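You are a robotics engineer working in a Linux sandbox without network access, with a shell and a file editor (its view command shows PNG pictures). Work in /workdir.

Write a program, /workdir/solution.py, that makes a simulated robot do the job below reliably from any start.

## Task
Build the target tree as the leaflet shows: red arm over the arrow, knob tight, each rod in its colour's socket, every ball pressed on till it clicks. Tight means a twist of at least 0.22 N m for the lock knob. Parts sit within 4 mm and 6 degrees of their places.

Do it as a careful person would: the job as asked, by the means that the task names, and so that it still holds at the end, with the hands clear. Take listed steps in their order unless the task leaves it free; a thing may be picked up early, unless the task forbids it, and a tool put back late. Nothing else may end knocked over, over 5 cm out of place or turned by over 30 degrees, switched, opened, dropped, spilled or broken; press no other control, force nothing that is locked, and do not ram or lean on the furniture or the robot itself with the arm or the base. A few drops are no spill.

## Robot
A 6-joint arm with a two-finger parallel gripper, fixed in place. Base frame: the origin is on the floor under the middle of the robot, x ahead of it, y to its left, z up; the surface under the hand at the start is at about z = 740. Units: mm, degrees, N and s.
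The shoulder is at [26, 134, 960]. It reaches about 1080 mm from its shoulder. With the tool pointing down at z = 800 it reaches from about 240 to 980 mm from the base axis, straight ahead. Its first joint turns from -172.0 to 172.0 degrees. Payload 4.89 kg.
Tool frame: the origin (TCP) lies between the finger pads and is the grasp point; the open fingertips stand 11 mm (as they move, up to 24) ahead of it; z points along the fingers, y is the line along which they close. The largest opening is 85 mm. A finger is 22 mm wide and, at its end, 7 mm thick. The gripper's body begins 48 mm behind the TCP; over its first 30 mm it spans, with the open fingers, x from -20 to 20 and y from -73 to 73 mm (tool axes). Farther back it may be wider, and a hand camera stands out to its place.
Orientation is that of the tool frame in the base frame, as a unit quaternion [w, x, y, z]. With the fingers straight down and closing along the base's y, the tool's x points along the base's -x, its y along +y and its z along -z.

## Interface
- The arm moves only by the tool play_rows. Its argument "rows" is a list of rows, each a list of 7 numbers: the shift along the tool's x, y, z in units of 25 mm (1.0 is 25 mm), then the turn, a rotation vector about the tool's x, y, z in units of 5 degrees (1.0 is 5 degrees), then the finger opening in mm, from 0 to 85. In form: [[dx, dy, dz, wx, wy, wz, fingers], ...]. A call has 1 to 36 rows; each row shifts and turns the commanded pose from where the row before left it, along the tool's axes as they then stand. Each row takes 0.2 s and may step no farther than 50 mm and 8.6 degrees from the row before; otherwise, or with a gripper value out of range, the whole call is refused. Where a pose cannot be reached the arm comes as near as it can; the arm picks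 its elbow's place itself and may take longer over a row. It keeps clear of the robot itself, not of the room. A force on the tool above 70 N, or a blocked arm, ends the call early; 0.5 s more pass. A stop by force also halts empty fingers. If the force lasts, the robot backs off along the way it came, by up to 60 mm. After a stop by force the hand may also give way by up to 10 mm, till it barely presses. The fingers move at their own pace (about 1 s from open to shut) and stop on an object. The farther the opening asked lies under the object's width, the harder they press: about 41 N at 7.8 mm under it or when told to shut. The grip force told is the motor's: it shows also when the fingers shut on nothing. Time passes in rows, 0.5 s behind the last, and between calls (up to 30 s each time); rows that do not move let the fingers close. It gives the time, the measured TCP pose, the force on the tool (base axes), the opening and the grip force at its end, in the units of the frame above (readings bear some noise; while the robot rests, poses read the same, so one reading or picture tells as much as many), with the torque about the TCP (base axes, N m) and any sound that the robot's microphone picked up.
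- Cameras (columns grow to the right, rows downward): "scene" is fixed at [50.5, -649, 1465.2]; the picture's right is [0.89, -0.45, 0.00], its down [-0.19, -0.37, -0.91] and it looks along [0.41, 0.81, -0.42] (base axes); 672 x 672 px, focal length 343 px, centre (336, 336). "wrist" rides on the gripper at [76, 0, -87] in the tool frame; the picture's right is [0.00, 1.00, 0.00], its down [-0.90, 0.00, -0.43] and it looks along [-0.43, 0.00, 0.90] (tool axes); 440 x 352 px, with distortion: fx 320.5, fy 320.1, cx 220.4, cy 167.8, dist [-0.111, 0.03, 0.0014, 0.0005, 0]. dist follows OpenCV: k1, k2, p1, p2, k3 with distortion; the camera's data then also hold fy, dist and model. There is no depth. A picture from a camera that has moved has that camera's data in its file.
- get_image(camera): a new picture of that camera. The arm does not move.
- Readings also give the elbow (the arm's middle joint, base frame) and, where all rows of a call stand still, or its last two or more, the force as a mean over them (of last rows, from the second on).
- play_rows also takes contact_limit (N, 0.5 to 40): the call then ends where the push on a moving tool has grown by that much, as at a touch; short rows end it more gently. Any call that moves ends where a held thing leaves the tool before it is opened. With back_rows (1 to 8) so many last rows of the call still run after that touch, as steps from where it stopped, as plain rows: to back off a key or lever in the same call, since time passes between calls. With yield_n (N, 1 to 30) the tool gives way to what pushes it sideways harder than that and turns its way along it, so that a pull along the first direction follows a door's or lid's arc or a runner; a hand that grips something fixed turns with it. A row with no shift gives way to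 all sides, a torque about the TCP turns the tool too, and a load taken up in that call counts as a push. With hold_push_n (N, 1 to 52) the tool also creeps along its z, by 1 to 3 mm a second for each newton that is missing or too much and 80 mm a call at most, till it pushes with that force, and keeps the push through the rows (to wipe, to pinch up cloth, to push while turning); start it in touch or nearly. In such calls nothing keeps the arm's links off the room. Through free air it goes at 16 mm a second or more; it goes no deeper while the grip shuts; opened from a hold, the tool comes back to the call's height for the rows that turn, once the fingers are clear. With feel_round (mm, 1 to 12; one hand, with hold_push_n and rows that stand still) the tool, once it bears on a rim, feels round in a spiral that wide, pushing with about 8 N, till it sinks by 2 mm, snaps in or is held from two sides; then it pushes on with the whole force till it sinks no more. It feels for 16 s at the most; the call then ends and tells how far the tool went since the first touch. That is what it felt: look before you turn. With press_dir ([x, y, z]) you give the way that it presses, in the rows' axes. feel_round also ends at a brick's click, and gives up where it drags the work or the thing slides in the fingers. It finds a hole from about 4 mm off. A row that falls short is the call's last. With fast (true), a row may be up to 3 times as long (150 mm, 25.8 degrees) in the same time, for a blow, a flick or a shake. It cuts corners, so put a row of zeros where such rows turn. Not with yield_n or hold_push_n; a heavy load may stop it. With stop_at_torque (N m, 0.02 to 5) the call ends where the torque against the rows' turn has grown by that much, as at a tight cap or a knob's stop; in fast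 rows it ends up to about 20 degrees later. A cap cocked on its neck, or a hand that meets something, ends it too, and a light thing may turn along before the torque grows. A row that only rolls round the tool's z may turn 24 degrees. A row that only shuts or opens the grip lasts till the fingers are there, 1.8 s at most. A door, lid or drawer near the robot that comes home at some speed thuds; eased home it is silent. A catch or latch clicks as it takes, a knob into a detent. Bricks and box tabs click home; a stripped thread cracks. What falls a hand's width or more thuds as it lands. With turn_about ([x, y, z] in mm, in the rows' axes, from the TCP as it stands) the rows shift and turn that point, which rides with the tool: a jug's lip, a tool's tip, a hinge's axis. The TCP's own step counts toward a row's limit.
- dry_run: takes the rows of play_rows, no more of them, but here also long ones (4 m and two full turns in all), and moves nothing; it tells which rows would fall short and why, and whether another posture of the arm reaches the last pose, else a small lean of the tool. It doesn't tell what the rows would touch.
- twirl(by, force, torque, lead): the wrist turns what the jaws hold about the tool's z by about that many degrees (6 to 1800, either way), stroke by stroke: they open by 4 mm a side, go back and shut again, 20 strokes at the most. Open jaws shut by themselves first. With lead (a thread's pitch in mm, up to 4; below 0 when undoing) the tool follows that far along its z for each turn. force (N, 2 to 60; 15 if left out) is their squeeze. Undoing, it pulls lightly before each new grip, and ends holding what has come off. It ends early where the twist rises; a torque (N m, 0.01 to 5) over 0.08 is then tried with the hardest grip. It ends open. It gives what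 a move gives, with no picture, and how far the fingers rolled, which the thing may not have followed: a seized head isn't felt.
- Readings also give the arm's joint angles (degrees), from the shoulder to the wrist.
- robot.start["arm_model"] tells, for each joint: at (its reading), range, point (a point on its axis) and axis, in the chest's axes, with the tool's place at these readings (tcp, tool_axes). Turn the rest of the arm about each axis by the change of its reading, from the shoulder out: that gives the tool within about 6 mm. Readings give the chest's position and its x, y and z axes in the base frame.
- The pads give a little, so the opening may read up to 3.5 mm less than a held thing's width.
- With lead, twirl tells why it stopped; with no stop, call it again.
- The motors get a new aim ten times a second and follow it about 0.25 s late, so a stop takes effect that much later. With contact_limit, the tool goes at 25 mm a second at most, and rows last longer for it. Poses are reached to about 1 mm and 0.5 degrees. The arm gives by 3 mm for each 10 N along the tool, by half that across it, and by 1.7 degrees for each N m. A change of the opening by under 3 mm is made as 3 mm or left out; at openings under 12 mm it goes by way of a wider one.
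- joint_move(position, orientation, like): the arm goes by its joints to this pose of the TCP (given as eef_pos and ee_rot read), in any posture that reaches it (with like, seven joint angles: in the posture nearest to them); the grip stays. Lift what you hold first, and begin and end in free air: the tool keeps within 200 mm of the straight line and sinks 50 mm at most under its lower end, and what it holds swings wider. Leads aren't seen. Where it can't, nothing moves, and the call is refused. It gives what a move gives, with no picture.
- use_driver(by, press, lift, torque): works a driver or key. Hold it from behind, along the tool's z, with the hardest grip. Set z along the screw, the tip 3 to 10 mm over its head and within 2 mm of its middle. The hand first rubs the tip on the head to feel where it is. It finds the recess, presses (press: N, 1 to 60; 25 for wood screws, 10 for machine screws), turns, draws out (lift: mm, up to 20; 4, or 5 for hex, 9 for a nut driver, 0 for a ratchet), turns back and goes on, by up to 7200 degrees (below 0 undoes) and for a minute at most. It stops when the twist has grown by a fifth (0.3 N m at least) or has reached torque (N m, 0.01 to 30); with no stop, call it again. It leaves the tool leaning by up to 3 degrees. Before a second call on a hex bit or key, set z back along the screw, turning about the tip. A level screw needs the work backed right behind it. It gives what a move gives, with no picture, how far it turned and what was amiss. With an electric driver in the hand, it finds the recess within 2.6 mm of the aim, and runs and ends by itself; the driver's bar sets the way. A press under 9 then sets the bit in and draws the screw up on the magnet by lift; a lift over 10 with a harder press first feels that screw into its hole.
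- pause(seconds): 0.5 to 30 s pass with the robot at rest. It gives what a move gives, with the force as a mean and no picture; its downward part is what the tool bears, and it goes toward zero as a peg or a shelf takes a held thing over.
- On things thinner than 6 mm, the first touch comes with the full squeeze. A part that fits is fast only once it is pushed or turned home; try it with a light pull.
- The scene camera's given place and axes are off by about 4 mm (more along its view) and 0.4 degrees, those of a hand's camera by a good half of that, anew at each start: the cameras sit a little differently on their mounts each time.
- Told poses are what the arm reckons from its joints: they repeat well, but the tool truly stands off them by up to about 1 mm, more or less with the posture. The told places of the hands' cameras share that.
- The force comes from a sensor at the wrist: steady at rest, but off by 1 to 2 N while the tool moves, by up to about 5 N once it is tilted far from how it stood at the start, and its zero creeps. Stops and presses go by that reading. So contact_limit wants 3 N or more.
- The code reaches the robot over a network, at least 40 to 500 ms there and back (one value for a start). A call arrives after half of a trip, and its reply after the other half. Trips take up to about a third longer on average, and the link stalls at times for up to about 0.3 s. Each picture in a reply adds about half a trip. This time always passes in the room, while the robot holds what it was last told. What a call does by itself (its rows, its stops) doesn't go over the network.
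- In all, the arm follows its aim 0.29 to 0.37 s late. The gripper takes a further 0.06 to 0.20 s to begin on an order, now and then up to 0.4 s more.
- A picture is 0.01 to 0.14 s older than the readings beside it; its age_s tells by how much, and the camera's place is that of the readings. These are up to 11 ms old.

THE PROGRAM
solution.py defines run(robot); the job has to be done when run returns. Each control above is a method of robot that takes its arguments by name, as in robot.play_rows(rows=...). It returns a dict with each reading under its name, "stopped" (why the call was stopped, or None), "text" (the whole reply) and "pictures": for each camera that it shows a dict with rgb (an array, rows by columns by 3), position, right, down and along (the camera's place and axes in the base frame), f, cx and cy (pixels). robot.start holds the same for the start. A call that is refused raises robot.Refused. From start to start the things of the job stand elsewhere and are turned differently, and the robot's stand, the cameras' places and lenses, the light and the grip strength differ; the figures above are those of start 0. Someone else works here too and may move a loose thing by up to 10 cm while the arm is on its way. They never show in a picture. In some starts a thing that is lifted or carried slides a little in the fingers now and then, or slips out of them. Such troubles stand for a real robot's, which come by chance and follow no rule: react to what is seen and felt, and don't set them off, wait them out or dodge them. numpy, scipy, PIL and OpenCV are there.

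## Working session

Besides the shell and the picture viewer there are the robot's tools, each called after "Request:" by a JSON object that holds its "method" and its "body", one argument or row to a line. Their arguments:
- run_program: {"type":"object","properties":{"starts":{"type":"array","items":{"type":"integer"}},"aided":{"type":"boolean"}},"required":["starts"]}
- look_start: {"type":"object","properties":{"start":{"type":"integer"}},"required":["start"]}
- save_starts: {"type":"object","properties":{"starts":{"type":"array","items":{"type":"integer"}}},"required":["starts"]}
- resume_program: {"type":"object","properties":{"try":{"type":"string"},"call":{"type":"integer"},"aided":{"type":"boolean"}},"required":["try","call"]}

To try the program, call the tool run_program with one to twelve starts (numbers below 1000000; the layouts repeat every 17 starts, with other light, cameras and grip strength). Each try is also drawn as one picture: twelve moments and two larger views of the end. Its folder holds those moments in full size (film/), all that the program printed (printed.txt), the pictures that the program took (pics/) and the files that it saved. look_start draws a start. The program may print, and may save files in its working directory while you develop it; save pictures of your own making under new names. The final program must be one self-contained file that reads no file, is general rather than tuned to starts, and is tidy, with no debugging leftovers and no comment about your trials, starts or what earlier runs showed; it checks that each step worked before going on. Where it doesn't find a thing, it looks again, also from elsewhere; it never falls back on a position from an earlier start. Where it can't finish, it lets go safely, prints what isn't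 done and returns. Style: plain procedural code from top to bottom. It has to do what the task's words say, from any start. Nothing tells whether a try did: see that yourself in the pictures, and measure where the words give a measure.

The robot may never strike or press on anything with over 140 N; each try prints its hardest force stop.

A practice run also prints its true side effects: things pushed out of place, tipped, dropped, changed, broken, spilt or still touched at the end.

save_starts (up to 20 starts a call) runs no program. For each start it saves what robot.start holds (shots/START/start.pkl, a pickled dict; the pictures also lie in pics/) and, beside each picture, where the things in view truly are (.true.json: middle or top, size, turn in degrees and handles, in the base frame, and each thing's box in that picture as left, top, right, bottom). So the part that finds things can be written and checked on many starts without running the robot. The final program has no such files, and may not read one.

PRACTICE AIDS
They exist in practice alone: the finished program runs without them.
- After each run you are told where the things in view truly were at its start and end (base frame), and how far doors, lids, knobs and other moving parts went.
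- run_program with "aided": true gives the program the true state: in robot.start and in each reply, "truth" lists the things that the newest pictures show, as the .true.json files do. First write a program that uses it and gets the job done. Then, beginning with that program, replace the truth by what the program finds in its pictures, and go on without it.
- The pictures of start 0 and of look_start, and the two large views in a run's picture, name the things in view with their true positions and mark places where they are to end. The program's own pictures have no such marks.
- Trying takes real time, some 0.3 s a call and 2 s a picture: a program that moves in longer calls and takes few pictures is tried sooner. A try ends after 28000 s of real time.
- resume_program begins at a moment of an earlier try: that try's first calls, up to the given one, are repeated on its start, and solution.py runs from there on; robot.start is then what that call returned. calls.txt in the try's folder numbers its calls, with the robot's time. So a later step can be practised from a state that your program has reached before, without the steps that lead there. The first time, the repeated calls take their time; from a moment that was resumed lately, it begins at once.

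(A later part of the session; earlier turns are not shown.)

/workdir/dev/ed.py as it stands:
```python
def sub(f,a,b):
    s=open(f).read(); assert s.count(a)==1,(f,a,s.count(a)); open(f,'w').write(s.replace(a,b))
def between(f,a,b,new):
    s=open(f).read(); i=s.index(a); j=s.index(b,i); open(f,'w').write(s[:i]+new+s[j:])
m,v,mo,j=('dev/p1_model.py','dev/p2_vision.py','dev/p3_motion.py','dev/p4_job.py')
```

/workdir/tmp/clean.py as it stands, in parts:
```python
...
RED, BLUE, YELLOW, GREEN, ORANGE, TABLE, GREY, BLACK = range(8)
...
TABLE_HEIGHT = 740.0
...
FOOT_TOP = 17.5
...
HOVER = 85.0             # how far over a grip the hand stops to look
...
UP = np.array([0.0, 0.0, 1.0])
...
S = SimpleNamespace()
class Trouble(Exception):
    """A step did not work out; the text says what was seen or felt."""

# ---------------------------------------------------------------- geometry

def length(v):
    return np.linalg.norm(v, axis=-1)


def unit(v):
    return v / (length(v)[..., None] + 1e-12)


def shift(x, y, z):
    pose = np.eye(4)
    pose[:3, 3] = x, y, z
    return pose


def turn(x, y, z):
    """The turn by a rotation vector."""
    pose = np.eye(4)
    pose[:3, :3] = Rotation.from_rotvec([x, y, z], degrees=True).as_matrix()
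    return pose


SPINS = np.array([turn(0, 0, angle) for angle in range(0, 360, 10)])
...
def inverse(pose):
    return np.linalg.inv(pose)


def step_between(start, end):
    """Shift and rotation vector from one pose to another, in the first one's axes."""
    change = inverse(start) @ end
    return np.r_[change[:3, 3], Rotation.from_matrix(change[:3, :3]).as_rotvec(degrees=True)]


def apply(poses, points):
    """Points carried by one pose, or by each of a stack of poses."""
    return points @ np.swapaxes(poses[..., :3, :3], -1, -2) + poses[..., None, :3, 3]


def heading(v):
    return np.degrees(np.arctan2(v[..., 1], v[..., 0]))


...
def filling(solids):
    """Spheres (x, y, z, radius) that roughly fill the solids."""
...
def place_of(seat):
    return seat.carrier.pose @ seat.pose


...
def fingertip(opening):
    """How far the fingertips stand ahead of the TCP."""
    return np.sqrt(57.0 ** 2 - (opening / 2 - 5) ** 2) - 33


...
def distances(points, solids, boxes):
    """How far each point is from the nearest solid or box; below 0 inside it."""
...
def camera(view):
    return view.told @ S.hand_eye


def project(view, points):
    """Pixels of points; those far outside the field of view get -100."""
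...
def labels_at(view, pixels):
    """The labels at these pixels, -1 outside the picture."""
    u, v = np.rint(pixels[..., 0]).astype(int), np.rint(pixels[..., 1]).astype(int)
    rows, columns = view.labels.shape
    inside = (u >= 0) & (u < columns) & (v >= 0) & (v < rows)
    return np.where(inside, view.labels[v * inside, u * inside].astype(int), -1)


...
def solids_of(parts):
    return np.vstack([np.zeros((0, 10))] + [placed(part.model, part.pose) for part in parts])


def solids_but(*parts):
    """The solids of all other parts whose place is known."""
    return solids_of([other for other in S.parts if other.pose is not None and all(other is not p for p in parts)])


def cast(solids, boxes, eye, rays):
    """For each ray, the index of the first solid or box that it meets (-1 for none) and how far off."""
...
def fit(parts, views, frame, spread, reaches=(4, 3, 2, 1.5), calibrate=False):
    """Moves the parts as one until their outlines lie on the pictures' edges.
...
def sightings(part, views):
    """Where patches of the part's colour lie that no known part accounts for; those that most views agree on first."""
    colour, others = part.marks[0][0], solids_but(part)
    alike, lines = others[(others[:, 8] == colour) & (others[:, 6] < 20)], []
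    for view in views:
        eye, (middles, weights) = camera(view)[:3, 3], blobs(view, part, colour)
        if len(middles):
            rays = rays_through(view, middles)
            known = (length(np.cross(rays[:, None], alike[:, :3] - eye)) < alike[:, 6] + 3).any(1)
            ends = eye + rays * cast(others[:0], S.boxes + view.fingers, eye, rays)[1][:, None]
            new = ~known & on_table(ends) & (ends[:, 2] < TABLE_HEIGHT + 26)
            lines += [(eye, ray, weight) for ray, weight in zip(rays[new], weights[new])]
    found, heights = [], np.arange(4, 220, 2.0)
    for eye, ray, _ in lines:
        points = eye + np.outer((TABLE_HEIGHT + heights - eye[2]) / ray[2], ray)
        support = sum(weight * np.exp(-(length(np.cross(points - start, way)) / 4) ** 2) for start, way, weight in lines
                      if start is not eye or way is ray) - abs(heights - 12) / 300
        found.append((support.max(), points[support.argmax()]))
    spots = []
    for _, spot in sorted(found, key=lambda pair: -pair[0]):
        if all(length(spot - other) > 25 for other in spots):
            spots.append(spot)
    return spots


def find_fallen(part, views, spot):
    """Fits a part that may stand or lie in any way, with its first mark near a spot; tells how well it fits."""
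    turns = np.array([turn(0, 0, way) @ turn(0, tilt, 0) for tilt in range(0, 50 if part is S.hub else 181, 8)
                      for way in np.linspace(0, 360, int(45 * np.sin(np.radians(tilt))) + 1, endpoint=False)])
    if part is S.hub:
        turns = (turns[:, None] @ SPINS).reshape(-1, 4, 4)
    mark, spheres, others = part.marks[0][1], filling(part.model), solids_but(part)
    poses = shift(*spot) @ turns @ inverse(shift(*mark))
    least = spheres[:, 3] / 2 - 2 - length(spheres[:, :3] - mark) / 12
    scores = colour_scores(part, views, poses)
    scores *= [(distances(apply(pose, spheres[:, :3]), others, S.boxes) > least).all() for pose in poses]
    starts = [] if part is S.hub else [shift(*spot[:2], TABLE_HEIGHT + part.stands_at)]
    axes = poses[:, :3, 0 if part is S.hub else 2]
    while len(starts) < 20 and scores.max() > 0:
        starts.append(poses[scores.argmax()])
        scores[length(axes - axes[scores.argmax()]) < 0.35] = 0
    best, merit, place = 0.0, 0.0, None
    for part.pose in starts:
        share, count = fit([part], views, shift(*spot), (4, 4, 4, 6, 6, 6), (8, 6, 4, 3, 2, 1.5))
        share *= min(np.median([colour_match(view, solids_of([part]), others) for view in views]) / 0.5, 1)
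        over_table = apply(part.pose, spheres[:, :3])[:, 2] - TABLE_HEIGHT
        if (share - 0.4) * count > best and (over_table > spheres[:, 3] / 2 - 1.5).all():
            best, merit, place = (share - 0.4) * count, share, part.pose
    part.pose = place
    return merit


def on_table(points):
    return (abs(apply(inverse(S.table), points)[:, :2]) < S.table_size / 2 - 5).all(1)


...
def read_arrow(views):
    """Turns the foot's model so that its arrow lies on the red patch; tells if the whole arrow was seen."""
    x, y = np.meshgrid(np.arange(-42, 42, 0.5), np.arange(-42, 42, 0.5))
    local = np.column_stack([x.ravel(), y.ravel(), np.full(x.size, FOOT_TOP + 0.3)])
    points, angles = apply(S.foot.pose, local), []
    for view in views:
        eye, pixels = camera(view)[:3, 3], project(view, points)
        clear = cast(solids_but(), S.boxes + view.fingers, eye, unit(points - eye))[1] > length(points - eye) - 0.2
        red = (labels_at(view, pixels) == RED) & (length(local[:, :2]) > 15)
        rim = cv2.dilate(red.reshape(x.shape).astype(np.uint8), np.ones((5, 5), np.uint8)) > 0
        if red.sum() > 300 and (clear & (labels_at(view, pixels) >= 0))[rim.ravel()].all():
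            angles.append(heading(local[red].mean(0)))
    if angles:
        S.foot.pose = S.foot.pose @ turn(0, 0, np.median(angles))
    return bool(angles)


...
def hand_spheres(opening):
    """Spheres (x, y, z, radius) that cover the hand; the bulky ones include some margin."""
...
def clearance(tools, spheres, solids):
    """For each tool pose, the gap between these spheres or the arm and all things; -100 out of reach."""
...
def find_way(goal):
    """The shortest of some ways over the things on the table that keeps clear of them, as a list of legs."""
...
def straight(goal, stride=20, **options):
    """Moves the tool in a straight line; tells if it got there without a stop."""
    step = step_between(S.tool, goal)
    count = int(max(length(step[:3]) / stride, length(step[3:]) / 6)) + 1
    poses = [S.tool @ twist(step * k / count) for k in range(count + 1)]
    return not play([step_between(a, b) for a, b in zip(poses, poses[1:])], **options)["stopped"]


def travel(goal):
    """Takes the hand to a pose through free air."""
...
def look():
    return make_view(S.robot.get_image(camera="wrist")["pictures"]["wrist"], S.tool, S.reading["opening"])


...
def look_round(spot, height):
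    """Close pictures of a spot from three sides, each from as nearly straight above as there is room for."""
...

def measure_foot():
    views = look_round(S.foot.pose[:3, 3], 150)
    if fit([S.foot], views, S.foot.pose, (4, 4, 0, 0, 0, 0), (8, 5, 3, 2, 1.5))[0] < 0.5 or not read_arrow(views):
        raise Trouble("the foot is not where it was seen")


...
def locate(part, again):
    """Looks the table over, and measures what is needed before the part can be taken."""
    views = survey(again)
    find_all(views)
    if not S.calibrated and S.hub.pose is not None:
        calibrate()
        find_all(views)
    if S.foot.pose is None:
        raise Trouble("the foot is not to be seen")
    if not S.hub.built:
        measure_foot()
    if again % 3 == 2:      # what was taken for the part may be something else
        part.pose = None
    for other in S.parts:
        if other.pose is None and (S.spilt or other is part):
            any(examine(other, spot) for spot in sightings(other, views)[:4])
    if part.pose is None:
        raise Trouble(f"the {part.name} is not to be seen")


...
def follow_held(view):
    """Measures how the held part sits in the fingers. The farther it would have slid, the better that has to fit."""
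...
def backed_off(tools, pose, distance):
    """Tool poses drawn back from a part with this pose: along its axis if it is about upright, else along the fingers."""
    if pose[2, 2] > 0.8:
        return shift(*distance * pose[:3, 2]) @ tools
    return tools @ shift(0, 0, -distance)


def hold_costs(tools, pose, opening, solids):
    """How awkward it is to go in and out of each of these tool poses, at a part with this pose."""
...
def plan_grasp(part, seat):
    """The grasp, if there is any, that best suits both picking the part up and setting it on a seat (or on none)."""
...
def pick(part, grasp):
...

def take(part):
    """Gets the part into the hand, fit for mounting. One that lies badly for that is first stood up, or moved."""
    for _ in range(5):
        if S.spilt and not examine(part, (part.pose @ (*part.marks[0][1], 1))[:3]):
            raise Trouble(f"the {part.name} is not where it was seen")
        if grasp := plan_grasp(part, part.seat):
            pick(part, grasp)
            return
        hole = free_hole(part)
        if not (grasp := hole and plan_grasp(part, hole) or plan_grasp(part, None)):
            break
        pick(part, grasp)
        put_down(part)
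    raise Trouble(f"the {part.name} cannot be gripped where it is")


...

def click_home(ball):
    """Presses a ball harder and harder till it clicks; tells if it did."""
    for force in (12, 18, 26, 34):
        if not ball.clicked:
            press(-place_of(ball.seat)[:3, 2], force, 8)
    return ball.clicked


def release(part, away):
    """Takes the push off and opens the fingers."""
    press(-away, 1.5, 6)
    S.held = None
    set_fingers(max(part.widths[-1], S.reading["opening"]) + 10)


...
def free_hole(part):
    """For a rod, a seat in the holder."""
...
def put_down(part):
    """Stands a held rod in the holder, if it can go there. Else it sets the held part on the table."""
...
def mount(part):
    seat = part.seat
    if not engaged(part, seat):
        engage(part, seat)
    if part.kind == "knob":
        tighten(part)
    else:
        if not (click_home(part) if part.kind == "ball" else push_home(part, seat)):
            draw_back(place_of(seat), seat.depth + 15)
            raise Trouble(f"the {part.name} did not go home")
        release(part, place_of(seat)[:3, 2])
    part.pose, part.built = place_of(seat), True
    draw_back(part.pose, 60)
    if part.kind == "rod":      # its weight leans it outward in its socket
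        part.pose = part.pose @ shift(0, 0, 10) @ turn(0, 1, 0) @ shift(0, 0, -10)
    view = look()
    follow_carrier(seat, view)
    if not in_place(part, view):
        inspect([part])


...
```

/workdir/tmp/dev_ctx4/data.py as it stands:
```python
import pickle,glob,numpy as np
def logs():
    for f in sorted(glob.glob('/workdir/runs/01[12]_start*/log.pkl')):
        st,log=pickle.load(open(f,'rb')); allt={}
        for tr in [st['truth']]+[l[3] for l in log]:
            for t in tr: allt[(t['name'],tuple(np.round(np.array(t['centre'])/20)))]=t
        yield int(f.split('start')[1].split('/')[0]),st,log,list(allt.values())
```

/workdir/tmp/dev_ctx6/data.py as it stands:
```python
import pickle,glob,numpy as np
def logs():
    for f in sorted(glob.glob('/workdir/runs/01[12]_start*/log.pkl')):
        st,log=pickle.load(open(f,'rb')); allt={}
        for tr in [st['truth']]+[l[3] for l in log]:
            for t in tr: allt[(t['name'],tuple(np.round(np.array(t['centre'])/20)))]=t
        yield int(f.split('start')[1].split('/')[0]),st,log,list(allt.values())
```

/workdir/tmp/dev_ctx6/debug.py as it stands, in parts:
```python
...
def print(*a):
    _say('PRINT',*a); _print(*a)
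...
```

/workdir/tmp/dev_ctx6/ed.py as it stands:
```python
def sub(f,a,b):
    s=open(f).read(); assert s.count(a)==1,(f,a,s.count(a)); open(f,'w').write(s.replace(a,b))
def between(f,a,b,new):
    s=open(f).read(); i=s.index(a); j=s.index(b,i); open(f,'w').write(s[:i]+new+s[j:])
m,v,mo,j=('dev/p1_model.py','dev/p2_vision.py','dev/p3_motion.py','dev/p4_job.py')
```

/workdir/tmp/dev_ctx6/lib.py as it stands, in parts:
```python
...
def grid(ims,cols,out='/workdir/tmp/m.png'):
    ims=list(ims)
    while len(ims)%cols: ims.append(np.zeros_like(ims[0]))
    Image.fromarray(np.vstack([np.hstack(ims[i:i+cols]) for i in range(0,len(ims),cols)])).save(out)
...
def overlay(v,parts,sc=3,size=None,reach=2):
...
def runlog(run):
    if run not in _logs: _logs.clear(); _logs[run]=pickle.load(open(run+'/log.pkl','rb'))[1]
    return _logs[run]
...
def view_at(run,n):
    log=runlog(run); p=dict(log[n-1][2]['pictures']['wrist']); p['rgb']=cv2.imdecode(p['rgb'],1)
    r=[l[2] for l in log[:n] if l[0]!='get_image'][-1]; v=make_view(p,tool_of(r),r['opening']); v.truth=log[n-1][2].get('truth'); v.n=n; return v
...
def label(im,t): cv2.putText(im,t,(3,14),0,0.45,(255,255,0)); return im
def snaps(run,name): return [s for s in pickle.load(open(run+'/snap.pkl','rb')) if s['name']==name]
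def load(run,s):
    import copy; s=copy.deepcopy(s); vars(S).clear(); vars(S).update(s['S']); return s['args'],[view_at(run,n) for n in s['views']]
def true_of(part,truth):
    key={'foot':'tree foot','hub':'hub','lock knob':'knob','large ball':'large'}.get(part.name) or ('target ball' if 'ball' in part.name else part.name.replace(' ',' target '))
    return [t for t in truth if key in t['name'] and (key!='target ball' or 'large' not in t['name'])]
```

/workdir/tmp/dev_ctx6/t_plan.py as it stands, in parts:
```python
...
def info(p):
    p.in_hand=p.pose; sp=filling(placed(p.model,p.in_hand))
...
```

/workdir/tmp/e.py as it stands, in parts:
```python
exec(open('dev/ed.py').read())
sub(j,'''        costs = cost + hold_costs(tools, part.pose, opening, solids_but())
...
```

View /workdir/tmp/m.png

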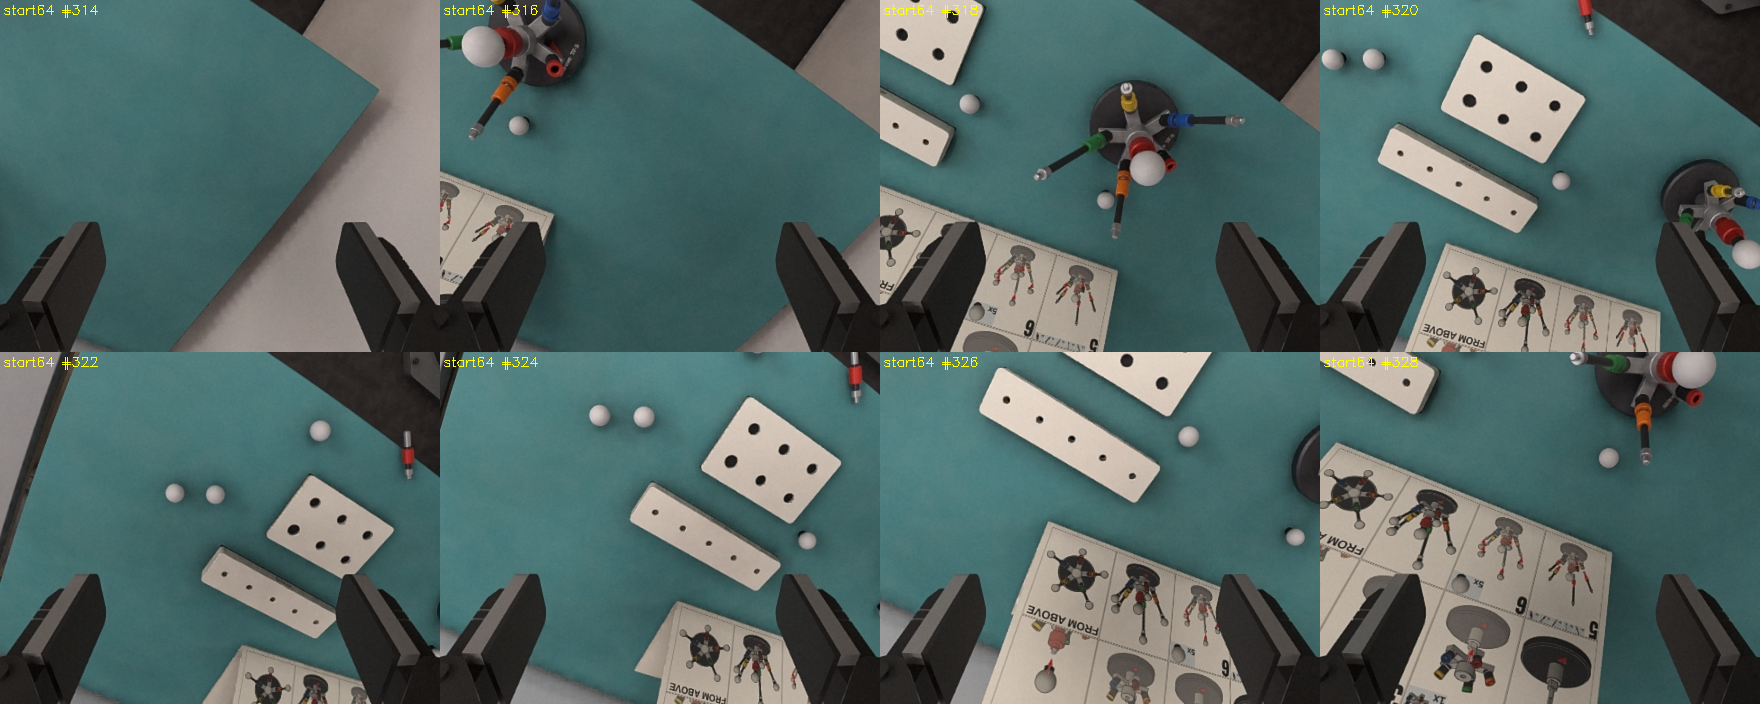

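```bash
cd /workdir; cat > dev/t_arrow.py <<'E'
exec(open('/workdir/dev/lib.py').read())
import re
res=[]; ims=[]
for run in sys.argv[1:]:
    ns=[int(x) for x in re.findall(r'fit #(\d+) measure_foot',open(run+'/debug.txt').read())]
    gs=[s for s in snaps(run,'plan_grasp') if s['args'][0].name=='hub']
    if not gs: continue
    s=gs[0]; n=max(k for k in ns if k<=s['n']); load(run,s); views=[view_at(run,k) for k in (n-4,n-2,n)]
    t=true_of(S.foot,sum((v.truth for v in views),[]))[0]
    err=lambda:(heading(S.foot.pose[:3,0])-t['yaw']+270)%360-180
    base=S.foot.pose; out=[err()]; one=[];two=[]
    for v in views:
        S.foot.pose=base; one.append(err() if read_arrow([v]) and not one.append(None) else np.nan); one=[o for o in one if o is not None]
        S.foot.pose=base; fit([S.foot],[v],base,(2,2,0,0,0,0),(3,2,1.5)); two.append(err() if read_arrow([v]) else np.nan)
        if len(ims)<6: ims.append(overlay(v,[S.foot],2,400))
    res.append((out[0],np.nanmean(one),np.nanmean(two),np.nanmedian(two))); print(run[-2:],np.round(out,1),np.round(one,1),np.round(two,1))
print(np.sqrt(np.nanmean(np.square(res),0)),np.nanmax(np.abs(res),0),np.nanmean(res,0)); grid(ims,3)
E
OMP_NUM_THREADS=1 python3 dev/t_arrow.py runs/019_* runs/020_* runs/018_*
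```

```text
51 [-0.3] [-0.2  0.  -0.6] [ 0.2 -0.3 -0.3]
52 [-0.3] [ nan  0.1 -0.7] [ nan  0.  -0.1]
53 [0.7] [nan nan 0.7] [nan nan 0.5]
54 [1.3] [1.4 nan nan] [0.4 nan nan]
55 [-0.4] [-0.3  nan  nan] [-0.4  nan  nan]
56 [-0.1] [ nan  0.3 -0.4] [nan  0. -0.]
57 [-0.3] [ 0.3 -0.3 -0.7] [ 0.2 -0.2 -0.4]
58 [0.] [ nan  0.2 -0.2] [ nan -0.3 -0.3]
59 [-0.4] [-0.2 -0.4 -0.5] [-0.3 -0.3 -0.5]
60 [-0.4] [ nan  nan -0.4] [nan nan 0.4]
61 [0.7] [nan nan 0.7] [nan nan 0.1]
62 [-0.9] [-0.8  nan  nan] [-0.7  nan  nan]
63 [-0.4] [-0.4  nan  nan] [-0.8  nan  nan]
64 [-0.3] [ nan  0.4 -0.9] [ nan -0.3 -0.5]
65 [-0.6] [-0.6  nan  nan] [-0.3  nan  nan]
66 [0.4] [0.5 nan nan] [-0.2  nan  nan]
67 [0.] [-0.3  0.1 -0. ] [ 0.4 -0.1 -0.1]
68 [0.2] [ 0.1 -0.1  0.1] [ 0.1  0.  -0.2]
69 [-0.1] [nan 0.1 0.4] [nan 0.2 0.1]
70 [0.8] [nan nan 0.8] [nan nan 0.2]
71 [1.5] [1.6 nan nan] [-0. nan nan]
72 [-0.1] [-0.2  nan  nan] [-0.4  nan  nan]
42 [-0.6] [-0.1 -0.6 -0.5] [ 0.  -0.6 -0.6]
43 [1.] [nan nan  1.] [ nan  nan -0.1]
44 [-0.4] [ nan  nan -0.3] [nan nan 0.2]
45 [-0.1] [-0.1  nan  nan] [-0.1  nan  nan]
46 [0.3] [0.4 nan nan] [-0.6  nan  nan]
47 [-0.5] [ nan -0.1 -1. ] [ nan -0.1 -0.2]
48 [-1.3] [-1.3  nan  nan] [-0.7  nan  nan]
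49 [0.] [0.1 nan nan] [ 0. nan nan]
50 [-0.4] [-0.1 -0.5 -1.1] [-0.1 -0.5 -0.1]
[0.61 0.62 0.34 0.35] [1.53 1.57 0.77 0.77] [-0.02 -0.   -0.14 -0.15]
```

View /workdir/tmp/m.png

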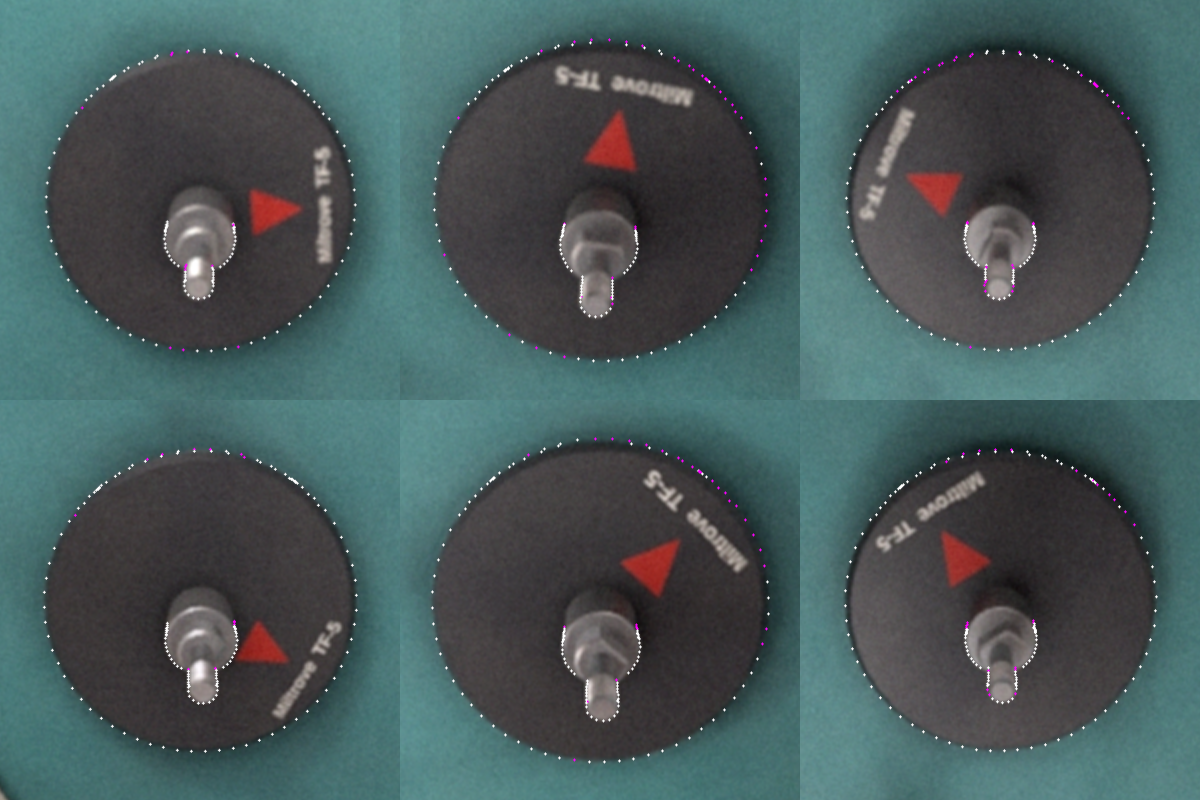

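```bash
cd /workdir; cat > tmp/a.py <<'E'
exec(open('/workdir/dev/lib.py').read())
import re
for run in sys.argv[1:]:
    ns=[int(x) for x in re.findall(r'fit #(\d+) measure_foot',open(run+'/debug.txt').read())]
    s=[s for s in snaps(run,'plan_grasp') if s['args'][0].name=='hub'][0]; n=max(k for k in ns if k<=s['n']); load(run,s); views=[view_at(run,k) for k in (n-4,n-2,n)]
    x, y = np.meshgrid(np.arange(-42, 42, 0.5), np.arange(-42, 42, 0.5)); local = np.column_stack([x.ravel(), y.ravel(), np.full(x.size, FOOT_TOP + 0.3)])
    points = apply(S.foot.pose, local)
    red=max([(labels_at(v, project(v,points)) == RED) & (length(local[:, :2]) > 15) for v in views],key=sum)
    rim = (cv2.dilate(red.reshape(x.shape).astype(np.uint8), np.ones((5, 5), np.uint8)) > 0).ravel()
    ok=[]
    for v in views:
        eye=camera(v)[:3,3]; row=[]
        for T in SPINS:
            p=apply(S.foot.pose@T,local[rim][::7]); row.append(((cast(solids_but(), S.boxes + v.fingers, eye, unit(p - eye))[1] > length(p - eye) - 0.2)&(labels_at(v,project(v,p))>=0)).all())
        ok.append(row)
    print(run[-2:],local[red].min(0),local[red].max(0),''.join(map(str,np.sum(ok,0))),[int(36-sum(r)) for r in ok])
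E
OMP_NUM_THREADS=1 python3 tmp/a.py runs/019_*
```

```text
51 [19.  -9.5 17.8] [38.5  9.  17.8] 333333222222211111222111122222222333 [12, 12, 12]
52 [18.5 -9.  17.8] [39.   9.5 17.8] 233333333222222221111122111112222222 [13, 12, 13]
53 [19.  -9.  17.8] [38.5  9.  17.8] 122222223333333332222222111112221111 [12, 13, 12]
54 [19.5 -8.5 17.8] [38.5  9.  17.8] 112222111112222222333333333322222221 [12, 12, 10]
55 [19.  -9.  17.8] [38.   9.  17.8] 111112221111122222223333333332222222 [12, 13, 12]
56 [18.5 -8.5 17.8] [38.5  9.  17.8] 233333333322222221111122211111222222 [12, 13, 12]
57 [19.  -8.5 17.8] [38.   9.5 17.8] 333322222221111122211111222222233333 [12, 13, 12]
58 [18.5 -9.  17.8] [38.5  9.  17.8] 222233333333322222221111112211111222 [12, 13, 13]
59 [19.  -9.  17.8] [38.   9.  17.8] 333332222222111112221111222222223333 [12, 12, 12]
60 [18.5 -9.  17.8] [38.   9.  17.8] 111122222223333333332222222111112221 [12, 13, 12]
61 [19.  -9.  17.8] [39.   9.  17.8] 211122222223333333333222222221112222 [10, 11, 11]
62 [19.5 -9.  17.8] [39.   9.  17.8] 112221111122222223333333332222222111 [12, 13, 12]
```

```bash
cd /workdir; for s in 65 66 69 71; do echo == $s; grep -n -B4 "cannot be gripped" runs/020_start$s/debug.txt | cut -c1-170 | head -5; grep -B9 -m1 "cannot be gripped" runs/020_start$s/debug.txt | grep '#' | tail -1 | cut -c1-40; done; cat > tmp/b.py <<'E'
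exec(open('/workdir/dev/lib.py').read())
import re
ims=[]
for r in sys.argv[1:]:
    run='/workdir/runs/'+r.replace('_','_start'); t=open(run+'/debug.txt').read(); n=int(re.findall(r'#(\d+) travel',t[:t.index('cannot be gripped')])[-1])+1
    ims+=[label(cv2.imdecode(runlog(run)[k-1][2]['pictures']['wrist']['rgb'],1).copy(),r+' #%d'%k) for k in (n-4,n-2,n)]
grid(ims,3)
E
python3 tmp/b.py 020_65 020_66 020_69 020_71
```

```text
== 65
321-PLAN_GRASP blue rod
322-    plan_grasp 7.2s None
323-PLAN_GRASP blue rod
324-    plan_grasp 12.2s None
325:PRINT the blue rod cannot be gripped where it is
== 66
606-PLAN_GRASP ball for the green rod
607-    plan_grasp 1.1s None
608-PLAN_GRASP ball for the green rod
609-    plan_grasp 6.3s None
610:PRINT the ball for the green rod cannot be gripped where it is
  #493 travel 17  t 1047.8 [821.2, 459.4
== 69
405-PLAN_GRASP red rod
406-    plan_grasp 3.8s None
407-PLAN_GRASP red rod
408-    plan_grasp 6.9s None
409:PRINT the red rod cannot be gripped where it is
== 71
785-PLAN_GRASP ball for the green rod
786-    plan_grasp 2.2s None
787-PLAN_GRASP ball for the green rod
788-    plan_grasp 7.2s None
789:PRINT the ball for the green rod cannot be gripped where it is
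  #654 travel 16  t 1393.4 [616.7, 693.0
```

View /workdir/tmp/m.png

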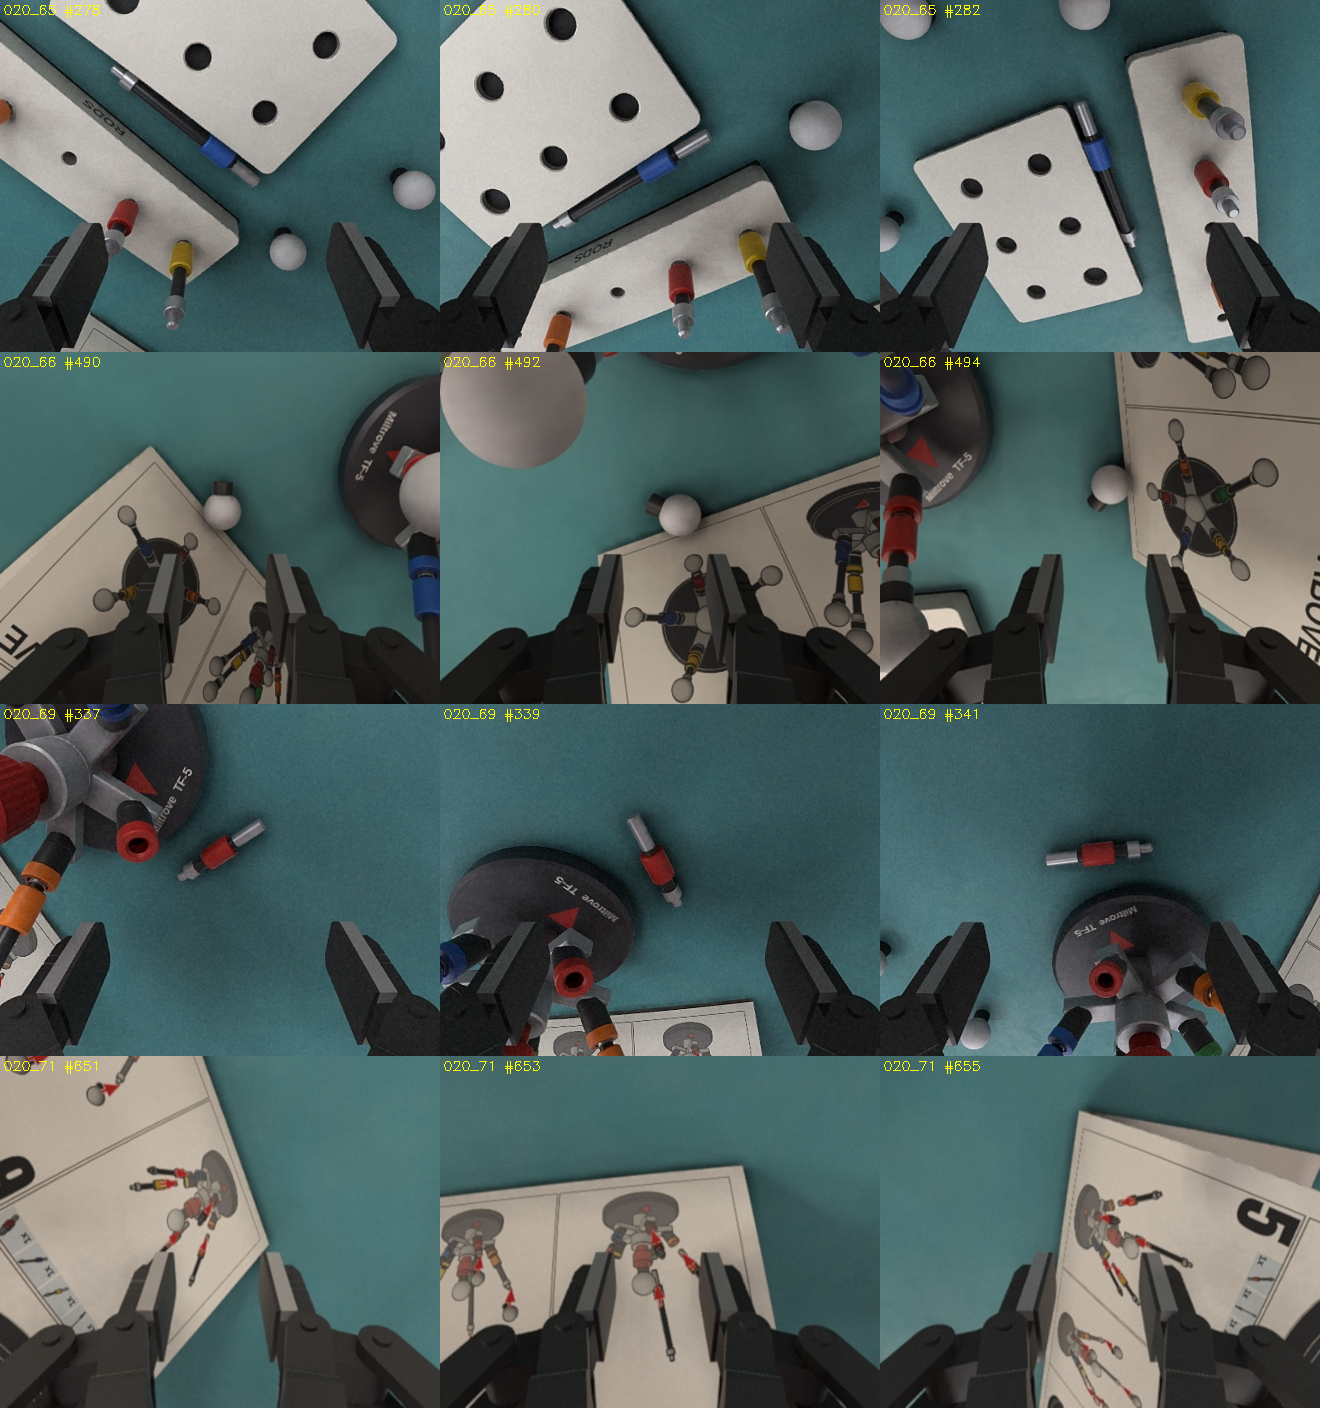

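```bash
cd /workdir; python3 - <<'E'
exec(open('dev/ed.py').read())
# table edge
sub(v,'''def on_table(points):
    return (abs(apply(inverse(S.table), points)[:, :2]) < S.table_size / 2 - 5).all(1)''','''def on_table(points, margin=5):
    return (abs(apply(inverse(S.table), points)[:, :2]) < S.table_size / 2 - margin).all(1)''')
sub(v,"new = ~known & on_table(ends) & (ends[:, 2] < TABLE_HEIGHT + 26)","new = ~known & on_table(ends, -25) & (ends[:, 2] < TABLE_HEIGHT + 26)")
# arrow
between(v,"    points, angles = apply(S.foot.pose, local), []","    if angles:",'''    known, angles = S.foot.pose, []
    for view in views:
        fit([S.foot], [view], known, (2, 2, 0, 0, 0, 0), (3, 2, 1.5))
        points, S.foot.pose = apply(S.foot.pose, local), known
        eye, seen = camera(view)[:3, 3], labels_at(view, project(view, points))
        clear = cast(solids_but(), S.boxes + view.fingers, eye, unit(points - eye))[1] > length(points - eye) - 0.2
        red = (seen == RED) & (length(local[:, :2]) > 15)
        rim = cv2.dilate(red.reshape(x.shape).astype(np.uint8), np.ones((5, 5), np.uint8)) > 0
        if red.sum() > 300 and (clear & (seen >= 0))[rim.ravel()].all():
            angles.append(heading(local[red].mean(0)))
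''')
sub(v,"S.foot.pose = S.foot.pose @ turn(0, 0, np.median(angles))","S.foot.pose = known @ turn(0, 0, np.median(angles))")
sub(j,'''def measure_foot():
    views = look_round(S.foot.pose[:3, 3], 150)''','''def measure_foot(again):
    views = look_round(S.foot.pose[:3, 3], 150 + 25 * (again % 3))''')
sub(j,'''    if not S.hub.built:
        measure_foot()
    if again''','''    if not S.hub.built:
        measure_foot(again)
    if again''')
sub(j,"            measure_foot()\n","            measure_foot(failures)\n")
# hub square
sub(j,'''def click_home(ball):''','''def square_up(hub):
    """Turns the seated hub to the middle of the play that its key has, right over the arrow."""
    follow_held(look())
    off = step_between(place_of(hub.seat), hub.pose)[5]
    if abs(off) > 1:
        straight(hub.pose @ turn(0, 0, -off) @ inverse(hub.in_hand), stop_at_torque=0.3)


def click_home(ball):''')
sub(j,'''        release(part, place_of(seat)[:3, 2])
    part.pose, part.built''','''        if part is S.hub:
            square_up(part)
        release(part, place_of(seat)[:3, 2])
    part.pose, part.built''')
# nudge
sub(j,'''def take(part):''','''def pushes(part):
    """Level shifts that take a part past nothing to where there is more room, the best first."""
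    spheres, others = filling(solids_of([part])), solids_but(part)
    steps, found = np.arange(0, 121, 10.0), []
    for angle in heading(part.pose[:3, 2]) + np.arange(0, 360, 90 if part.kind == "rod" else 20):
        shifts = np.outer(steps, turn(0, 0, angle)[:3, 0])
        gaps = np.array([(distances(spheres[:, :3] + offset, others, S.boxes[1:]) - spheres[:, 3]).min() for offset in shifts])
        middles = spheres[:, :3].mean(0) + shifts
        free = np.logical_and.accumulate(gaps > min(gaps[0], 0) - 2) & on_table(middles, 60)
        room = np.minimum(gaps, 25) + np.minimum(distances(middles + 110 * UP, others, S.boxes[1:]), 110) / 2 - steps / 20
        found += [(gain, offset) for gain, offset in zip((room - room[0])[free][3:], shifts[free][3:]) if gain > 3]
    return [offset for _, offset in sorted(found, key=lambda pair: -pair[0])]


def plan_nudge(part):
    """The tool's pose behind the part and the shift of a push with the shut fingers that there is room for."""
    spheres, own = filling(solids_of([part])), solids_of([part])
    leans = np.array([spin @ turn(0, tilt, 0) @ turn(180, 0, 0) for tilt in (0, 15, 30, 45) for spin in SPINS[::3 if tilt else 36]])
    holds = (leans[:, None] @ SPINS[::3]).reshape(-1, 4, 4) @ shift(0, 0, -fingertip(0))
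    under = np.minimum(apply(holds, hand_spheres(0)[:, :3])[..., 2] - hand_spheres(0)[:, 3], 0).min(1)
    for offset in pushes(part):
        line = spheres[:, :3].mean(0) - np.outer(np.arange(100), unit(offset))
        x, y, _ = line[(distances(line, own, []) > 16).argmax()]
        tools = shift(x, y, max((spheres[:, 2] - spheres[:, 3]).min(), TABLE_HEIGHT) + 2) @ holds
        tools[:, 2, 3] -= under
        costs = hold_costs(tools, None, 0, solids_but()) + 10 * (2 - abs(tools[:, :3, 1] @ unit(offset)) + tools[:, 2, 2])
        offset = offset + 8 * unit(offset)
        for share in (1, 0.75, 0.5, 0.25):
            left = costs < np.inf
            costs[left] += hold_costs(shift(*share * offset) @ tools[left], None, 0, solids_but(part)) / 4
        if costs.min() < np.inf:
            return tools[costs.argmin()], offset
    raise Trouble(f"the {part.name} cannot be gripped or pushed where it is")


def nudge(part):
    """Pushes a part that is hemmed in slowly out into the open."""
    tool, offset = plan_nudge(part)
    S.opening, S.spilt = 0.0, True
    travel(tool @ shift(0, 0, -HOVER))
    if straight(tool, contact_limit=6) or length(step_between(S.tool, tool)[:3]) < 2.5:
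        straight(shift(*offset) @ tool, stride=5, contact_limit=6)
        part.pose = shift(*S.tool[:3, 3] - tool[:3, 3]) @ part.pose
    straight(S.tool @ shift(0, 0, -HOVER), stride=10)


def take(part):''')
between(j,"        if not (grasp := hole and plan_grasp(part, hole) or plan_grasp(part, None)):","\n\n# ------",'''        if grasp := hole and plan_grasp(part, hole) or plan_grasp(part, None):
            pick(part, grasp)
            put_down(part)
        else:
            nudge(part)
    raise Trouble(f"the {part.name} cannot be gripped where it is")
''')
sub(j,"    if pose[2, 2] > 0.8:\n        return shift(*distance","    if pose is not None and pose[2, 2] > 0.8:\n        return shift(*distance")
E
cat > dev/t_nudge.py <<'E'
exec(open('/workdir/dev/lib.py').read())
for r in sys.argv[1:]:
    run='/workdir/runs/'+r.replace('_','_start'); t=open(run+'/debug.txt').read(); import re
    n=int(re.findall(r'#(\d+) travel',t[:t.index('cannot be gripped')])[-1])+1
    s=[s for s in snaps(run,'plan_grasp') if s['n']==n][-1]; (part,_),_=load(run,s)
    for k in range(3):
        t0=time.time()
        try: tool,off=plan_nudge(part)
        except Trouble as e: print(r,e,len(pushes(part)),'%.1fs'%(time.time()-t0)); break
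        dt=time.time()-t0; part.pose=shift(*off-8*unit(off))@part.pose
        g=free_hole(part) and plan_grasp(part,free_hole(part)) or plan_grasp(part,None)
        print(r,part.name,off.round(),tool[:3,3].round(),tool[:3,2].round(2),'y.d %.2f'%(tool[:3,1]@unit(off)),'%.1fs'%dt,'grasp' if g else 'NONE')
        if g: break
E
OMP_NUM_THREADS=1 python3 dev/t_nudge.py 020_65 020_66 020_69 018_47 018_48; cat dev/t_lie.py
```

```text
020_65 the blue rod cannot be gripped or pushed where it is 2 0.2s
020_66 the ball for the green rod cannot be gripped or pushed where it is 41 3.0s
020_69 red rod [ -63. -111.    0.] [544. 583. 767.] [ 0.22 -0.13 -0.97] y.d -1.00 1.8s grasp
018_47 red rod [ 17. -34.  -0.] [518. 506. 769.] [ 0.   -0.5  -0.87] y.d -0.78 2.7s grasp
018_48 red rod [  18. -106.    0.] [751. 606. 767.] [-0.13  0.22 -0.97] y.d -0.61 0.1s grasp
# t_lie.py FROM TO [v]: one random lying part per seed; prints the failures
exec(open('/workdir/dev/t_plan.py').read().split("for s,st,log,tr in logs():")[0].replace("rng=np.random.default_rng(int(sys.argv[1])); LIE=int(sys.argv[1])>0","LIE=True"))
import os,copy
if not os.path.exists('/workdir/tmp/layouts.pkl'):
    L=[]
    for s,st,log,tr in logs():
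        S.gain=None; S.hand_eye=HE[s]; S.held=None
        vs=[make_view(l[1],tool_of(l[2]),l[2]['opening']) for l in log if l[0]=='survey']
        find_table(st['pictures']['scene']); new_parts(); find_boxes(vs); TP,TB=truth_parts(tr); poses=[]
        for p in S.parts:
            t=[t for t in TP if t.name==p.name.replace('lock ','').split(' for')[0]][0]; TP=[q for q in TP if q is not t]; poses.append(t.pose)
        L.append((S.table,S.table_size,S.boxes,S.holder.pose,poses,tool_of(log[7][2])))
    pickle.dump(L,open('/workdir/tmp/layouts.pkl','wb'))
L=pickle.load(open('/workdir/tmp/layouts.pkl','rb'))
def setup(seed):
    global rng
    rng=np.random.default_rng(seed); new_parts(); S.held=None; S.shoulder=np.array([60,0,960.]); S.hand_eye=np.eye(4)
    S.table,S.table_size,S.boxes,S.holder.pose,poses,S.tool=L[rng.integers(len(L))]; k=rng.integers(2,14); k0=k; k=13 if k>8 else k
    for i,(p,q) in enumerate(zip(S.parts,poses)): p.pose=q if i==0 or i>=k else place_of(p.seat); p.built=i<k
    p=S.parts[k]; p.pose=poses[k0]; p.pose=lie(p)
    if seed>=1000:
        d=turn(0,0,rng.random()*360)[:3,0] if p.kind=='ball' else unit(np.cross(p.pose[:3,2],UP)); sp=filling(placed(p.model,p.pose))
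        for k in range(200):
            q=sp[:,:3]+k*d
            if (distances(q,solids_but(p),S.boxes[1:])<sp[:,3]+1).any(): p.pose=shift(*k*d)@p.pose; return p
        return setup(seed+100000)
    return p
def trial(p):
    o=''
    try:
        for k in range(5):
            if g:=plan_grasp(p,p.seat): break
            seat=free_hole(p)
            if seat and (g:=plan_grasp(p,seat)): o+='UP'+carry(p,seat,g)+'>'
            elif g:=plan_grasp(p,None):
                S.opening=g.opening; S.held=None; find_way(backed_off(p.pose@g.hold,p.pose,HOVER)); t1=angle_between(p.pose[:3,2],UP)
                S.tool=backed_off(p.pose@g.hold,p.pose,40); p.in_hand=inverse(g.hold); S.held=p; p.pose=S.tool@p.in_hand; S.reading={'opening':p.widths[-1]}
                T=over_clear_spot(p); find_way(shift(0,0,25)@T); p.pose=T@p.in_hand; t2=angle_between(p.pose[:3,2],UP); S.held=None; S.tool=shift(0,0,60)@T
                if t2<16: p.pose=shift(*p.pose[:2,3],740)
                o+='MOVE%.0f-%.0f(l%.0f)>'%(t1,t2,lean(g))
            else: raise Trouble('NONE'+info(p))
        else: raise Trouble('LOOP'+info(p))
        return True,o+carry(p,p.seat,g)
    except Trouble as e: return False,o+str(e)
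if __name__=='__main__' and len(sys.argv)>2:
    seeds=range(int(sys.argv[1]),int(sys.argv[2])) if sys.argv[1]!='s' else map(int,sys.argv[2:]); n=bad=0
    for seed in seeds:
        p=setup(seed); t=time.time(); ok,o=trial(p); n+=1
        if not ok and p.kind=='rod':
            p=setup(seed)
            for q in S.parts:
                if q.kind=='rod' and q is not p: q.pose=place_of(q.seat); q.built=True
            ok,o=trial(p)
        n+=0; bad+=not ok
        if not ok or sys.argv[1]=='s': print(seed,p.name,o,'%.0fs'%(time.time()-t),flush=True)
    print(bad,'of',n)
```

```bash
cd /workdir; cat > tmp/a.py <<'E'
exec(open('/workdir/dev/lib.py').read())
import re
for r in sys.argv[1:]:
    run='/workdir/runs/'+r.replace('_','_start'); t=open(run+'/debug.txt').read()
    n=int(re.findall(r'#(\d+) travel',t[:t.index('cannot be gripped')])[-1])+1
    s=[s for s in snaps(run,'plan_grasp') if s['n']==n][-1]; (part,_),_=load(run,s)
    print(r,part.pose[:3,3],part.pose[:3,2],[o.round()[:2].tolist() for o in pushes(part)][:12], S.foot.pose[:3,3])
    spheres, others = filling(solids_of([part])), solids_but(part)
    if part.kind=='rod':
      for a in (0,180):
        sh=np.outer(np.arange(0,161,10.),turn(0,0,a+heading(part.pose[:3,2]))[:3,0]); mid=spheres[:,:3].mean(0)+sh
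        print(np.array([(distances(spheres[:, :3] + offset, others, S.boxes[1:]) - spheres[:, 3]).min() for offset in sh]).round(),distances(mid+110*UP,others,S.boxes[1:]).round())
    else:
      c=spheres[0,:3]; print(c,[round(float(distances(c[None],others[:0],[b])[0])) for b in S.boxes]); L=S.boxes[4].pose; print(L[:3,0], apply(inverse(L),c[None]))
      for dx in (-30,30):
        leans = np.array([spin @ turn(0, tilt, 0) @ turn(180, 0, 0) for tilt in (0, 15, 30, 45,60,75) for spin in SPINS[::3 if tilt else 36]])
        holds = (leans[:, None] @ SPINS[::3]).reshape(-1, 4, 4) @ shift(0, 0, -fingertip(0))
        for dy in (0,-5,-10):
            T=shift(*(c+dx*L[:3,0]+dy*np.cross(UP,L[:3,0])))@holds; g=clearance(T,hand_spheres(0),solids_but()); i=g.argmax(); print(dx,dy,g.max().round(1),(g>2).sum(),T[i,:3,2],(g>-100).sum())
E
OMP_NUM_THREADS=1 python3 tmp/a.py 020_65 020_66
```

```text
020_65 [789.07 289.5  747.71] [ 0.69 -0.72 -0.03] [[-83.0, 87.0], [-76.0, 80.0]] [618.   512.09 740.  ]
[-2. -2. -2. -1. -1. -1. -0. -0.  0.  0.  1.  1.  1.  2.  4.  4.  5.] [71. 72. 75. 73. 67. 61. 56. 53. 51. 51. 53. 57. 62. 67. 74. 81. 89.]
[-2. -3. -3. -3. -3. -0. -1. -1. -1. -2. -2.  1.  6.  9.  9.  5.  0.] [71. 71. 71. 67. 65. 64. 65. 67. 71. 75. 81. 86. 87. 88. 91. 94. 98.]
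020_66 [822.12 451.57 745.27] [-0.12  0.92  0.37] [[55.0, -106.0], [51.0, -98.0], [46.0, -89.0], [42.0, -80.0], [88.0, -81.0], [37.0, -71.0], [16.0, -119.0], [81.0, -74.0], [74.0, -68.0], [14.0, -109.0], [32.0, -62.0], [13.0, -99.0]] [687.5  423.13 740.48]
[819.76 469.51 752.54] [13, 326, 768, 554, 15, 142, 244, 148]
[ 0.7  -0.71  0.  ] [[ 150.17  -39.68 -143.4 ]]
-30 0 5.3 1 [-0.    0.26 -0.97] 313
-30 -5 5.2 5 [-0.13  0.22 -0.97] 325
-30 -10 7.9 4 [-0.13  0.22 -0.97] 336
30 0 8.9 34 [ 0.    0.71 -0.71] 297
30 -5 9.0 29 [-0.25  0.43 -0.87] 297
30 -10 10.2 45 [-0.35  0.61 -0.71] 308
```

```bash
cd /workdir; python3 - <<'E'
exec(open('dev/ed.py').read())
between(j,"def plan_nudge(part):","def nudge(part):",'''def plan_nudge(part):
    """The tool's pose behind the part, and the shift, for a push with the shut fingers that there is room for."""
    own, hand = solids_of([part]), hand_spheres(0)
    spheres = filling(own)
    holds = np.array([turn(0, 0, way) @ turn(0, tilt, 0) @ turn(180, 0, 0) @ spin @ shift(0, 0, -fingertip(0))
                      for tilt in (0, 10, 20, 32, 45) for way in range(0, 360, 30 if tilt else 360) for spin in SPINS[::3]])
    holds[:, 2, 3] -= (apply(holds, hand[:, :3])[..., 2] - hand[:, 3]).min(1)
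    height = max((spheres[:, 2] - spheres[:, 3]).min(), TABLE_HEIGHT) + 2
    for aside, offset in product((0, 4, -4, 7, -7), pushes(part)):
        way = unit(offset)
        line = spheres[:, :3].mean(0) + aside * np.cross(UP, way) - np.outer(np.arange(100), way)
        tools, offset = shift(*line[(distances(line, own, []) > 16).argmax(), :2], height) @ holds, offset + 8 * way
        costs = 10 * (tools[:, 2, 2] - abs(tools[:, :3, 1] @ way))      # best upright, with a finger's flat back ahead
        for share in (0, 1, 0.5, 0.25, 0.75):
            left, solids = costs < np.inf, solids_but(part) if share else solids_but()
            costs[left] += hold_costs(shift(*share * offset) @ tools[left], None, 0, solids) / 4
        if costs.min() < np.inf:
            return tools[costs.argmin()], offset
    raise Trouble(f"the {part.name} cannot be gripped or pushed where it is")


''')
sub(j,"np.arange(0, 121, 10.0), []","np.arange(0, 151, 15.0), []")
sub(j,"min(gaps[0], 0) - 2)","min(gaps[0], 0) - 2.5)")
sub(j,"[free][3:], shifts[free][3:]","[free][2:], shifts[free][2:]")
sub('dev/t_lie.py',"            else: raise Trouble('NONE'+info(p))","            else:\n                T,off=plan_nudge(p); S.opening=0; S.held=None; find_way(T@shift(0,0,-HOVER)); p.pose=shift(*off-8*unit(off))@p.pose; o+='NUDGE%.0f>'%length(off); S.tool=shift(*off)@T@shift(0,0,-HOVER)")
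sub('dev/t_lie.py',"if not ok or sys.argv[1]=='s'","if not ok or 'NUDGE' in o or sys.argv[1]=='s'")
E
OMP_NUM_THREADS=1 python3 dev/t_nudge.py 020_65 020_66 020_69 018_47 018_48; (OMP_NUM_THREADS=1 timeout 500 python3 dev/t_lie.py 1000 1040 > tmp/o0.txt 2>&1 &); OMP_NUM_THREADS=1 timeout 500 python3 dev/t_lie.py 1040 1080 > tmp/o1.txt 2>&1; sleep 20; cut -c1-170 tmp/o0.txt tmp/o1.txt
```

```text
020_65 blue rod [ 109. -114.   -0.] [772. 312. 767.] [ 0.46 -0.26 -0.85] y.d 0.16 3.8s grasp
020_66 ball for the green rod [-35.  15.   0.] [847. 437. 767.] [-0.17  0.3  -0.94] y.d 0.95 12.6s grasp
020_69 red rod [ -78. -137.    0.] [546. 582. 767.] [ 0.15 -0.09 -0.98] y.d -1.00 2.2s grasp
018_47 red rod [ 17. -34.  -0.] [518. 507. 769.] [ 0.   -0.53 -0.85] y.d -0.77 3.8s grasp
018_48 red rod [ 16. -97.   0.] [752. 605. 766.] [-0.17  0.3  -0.94] y.d -0.88 0.2s grasp
1004 orange rod NUDGE113>-70,b2,c3,h47 25s
1016 green rod NUDGE158>NUDGE38>the green rod cannot be gripped or pushed where it is 139s
1023 orange rod NUDGE158>-50,b-3,c0,h47 26s
1029 ball for the green rod NUDGE38>the ball for the green rod cannot be gripped or pushed where it is 28s
1030 green rod the green rod cannot be gripped or pushed where it is 59s
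1042 orange rod NUDGE68>MOVE91-90(l80)>50,b-2,c0,h47 46s
1065 ball for the green rod the ball for the green rod cannot be gripped or pushed where it is 58s
1066 orange rod NUDGE143>-50,b-3,c0,h47 31s
1072 red rod NUDGE83>MOVE91-90(l-90)>-50,b-2,c0,h39 45s
1 of 40
```

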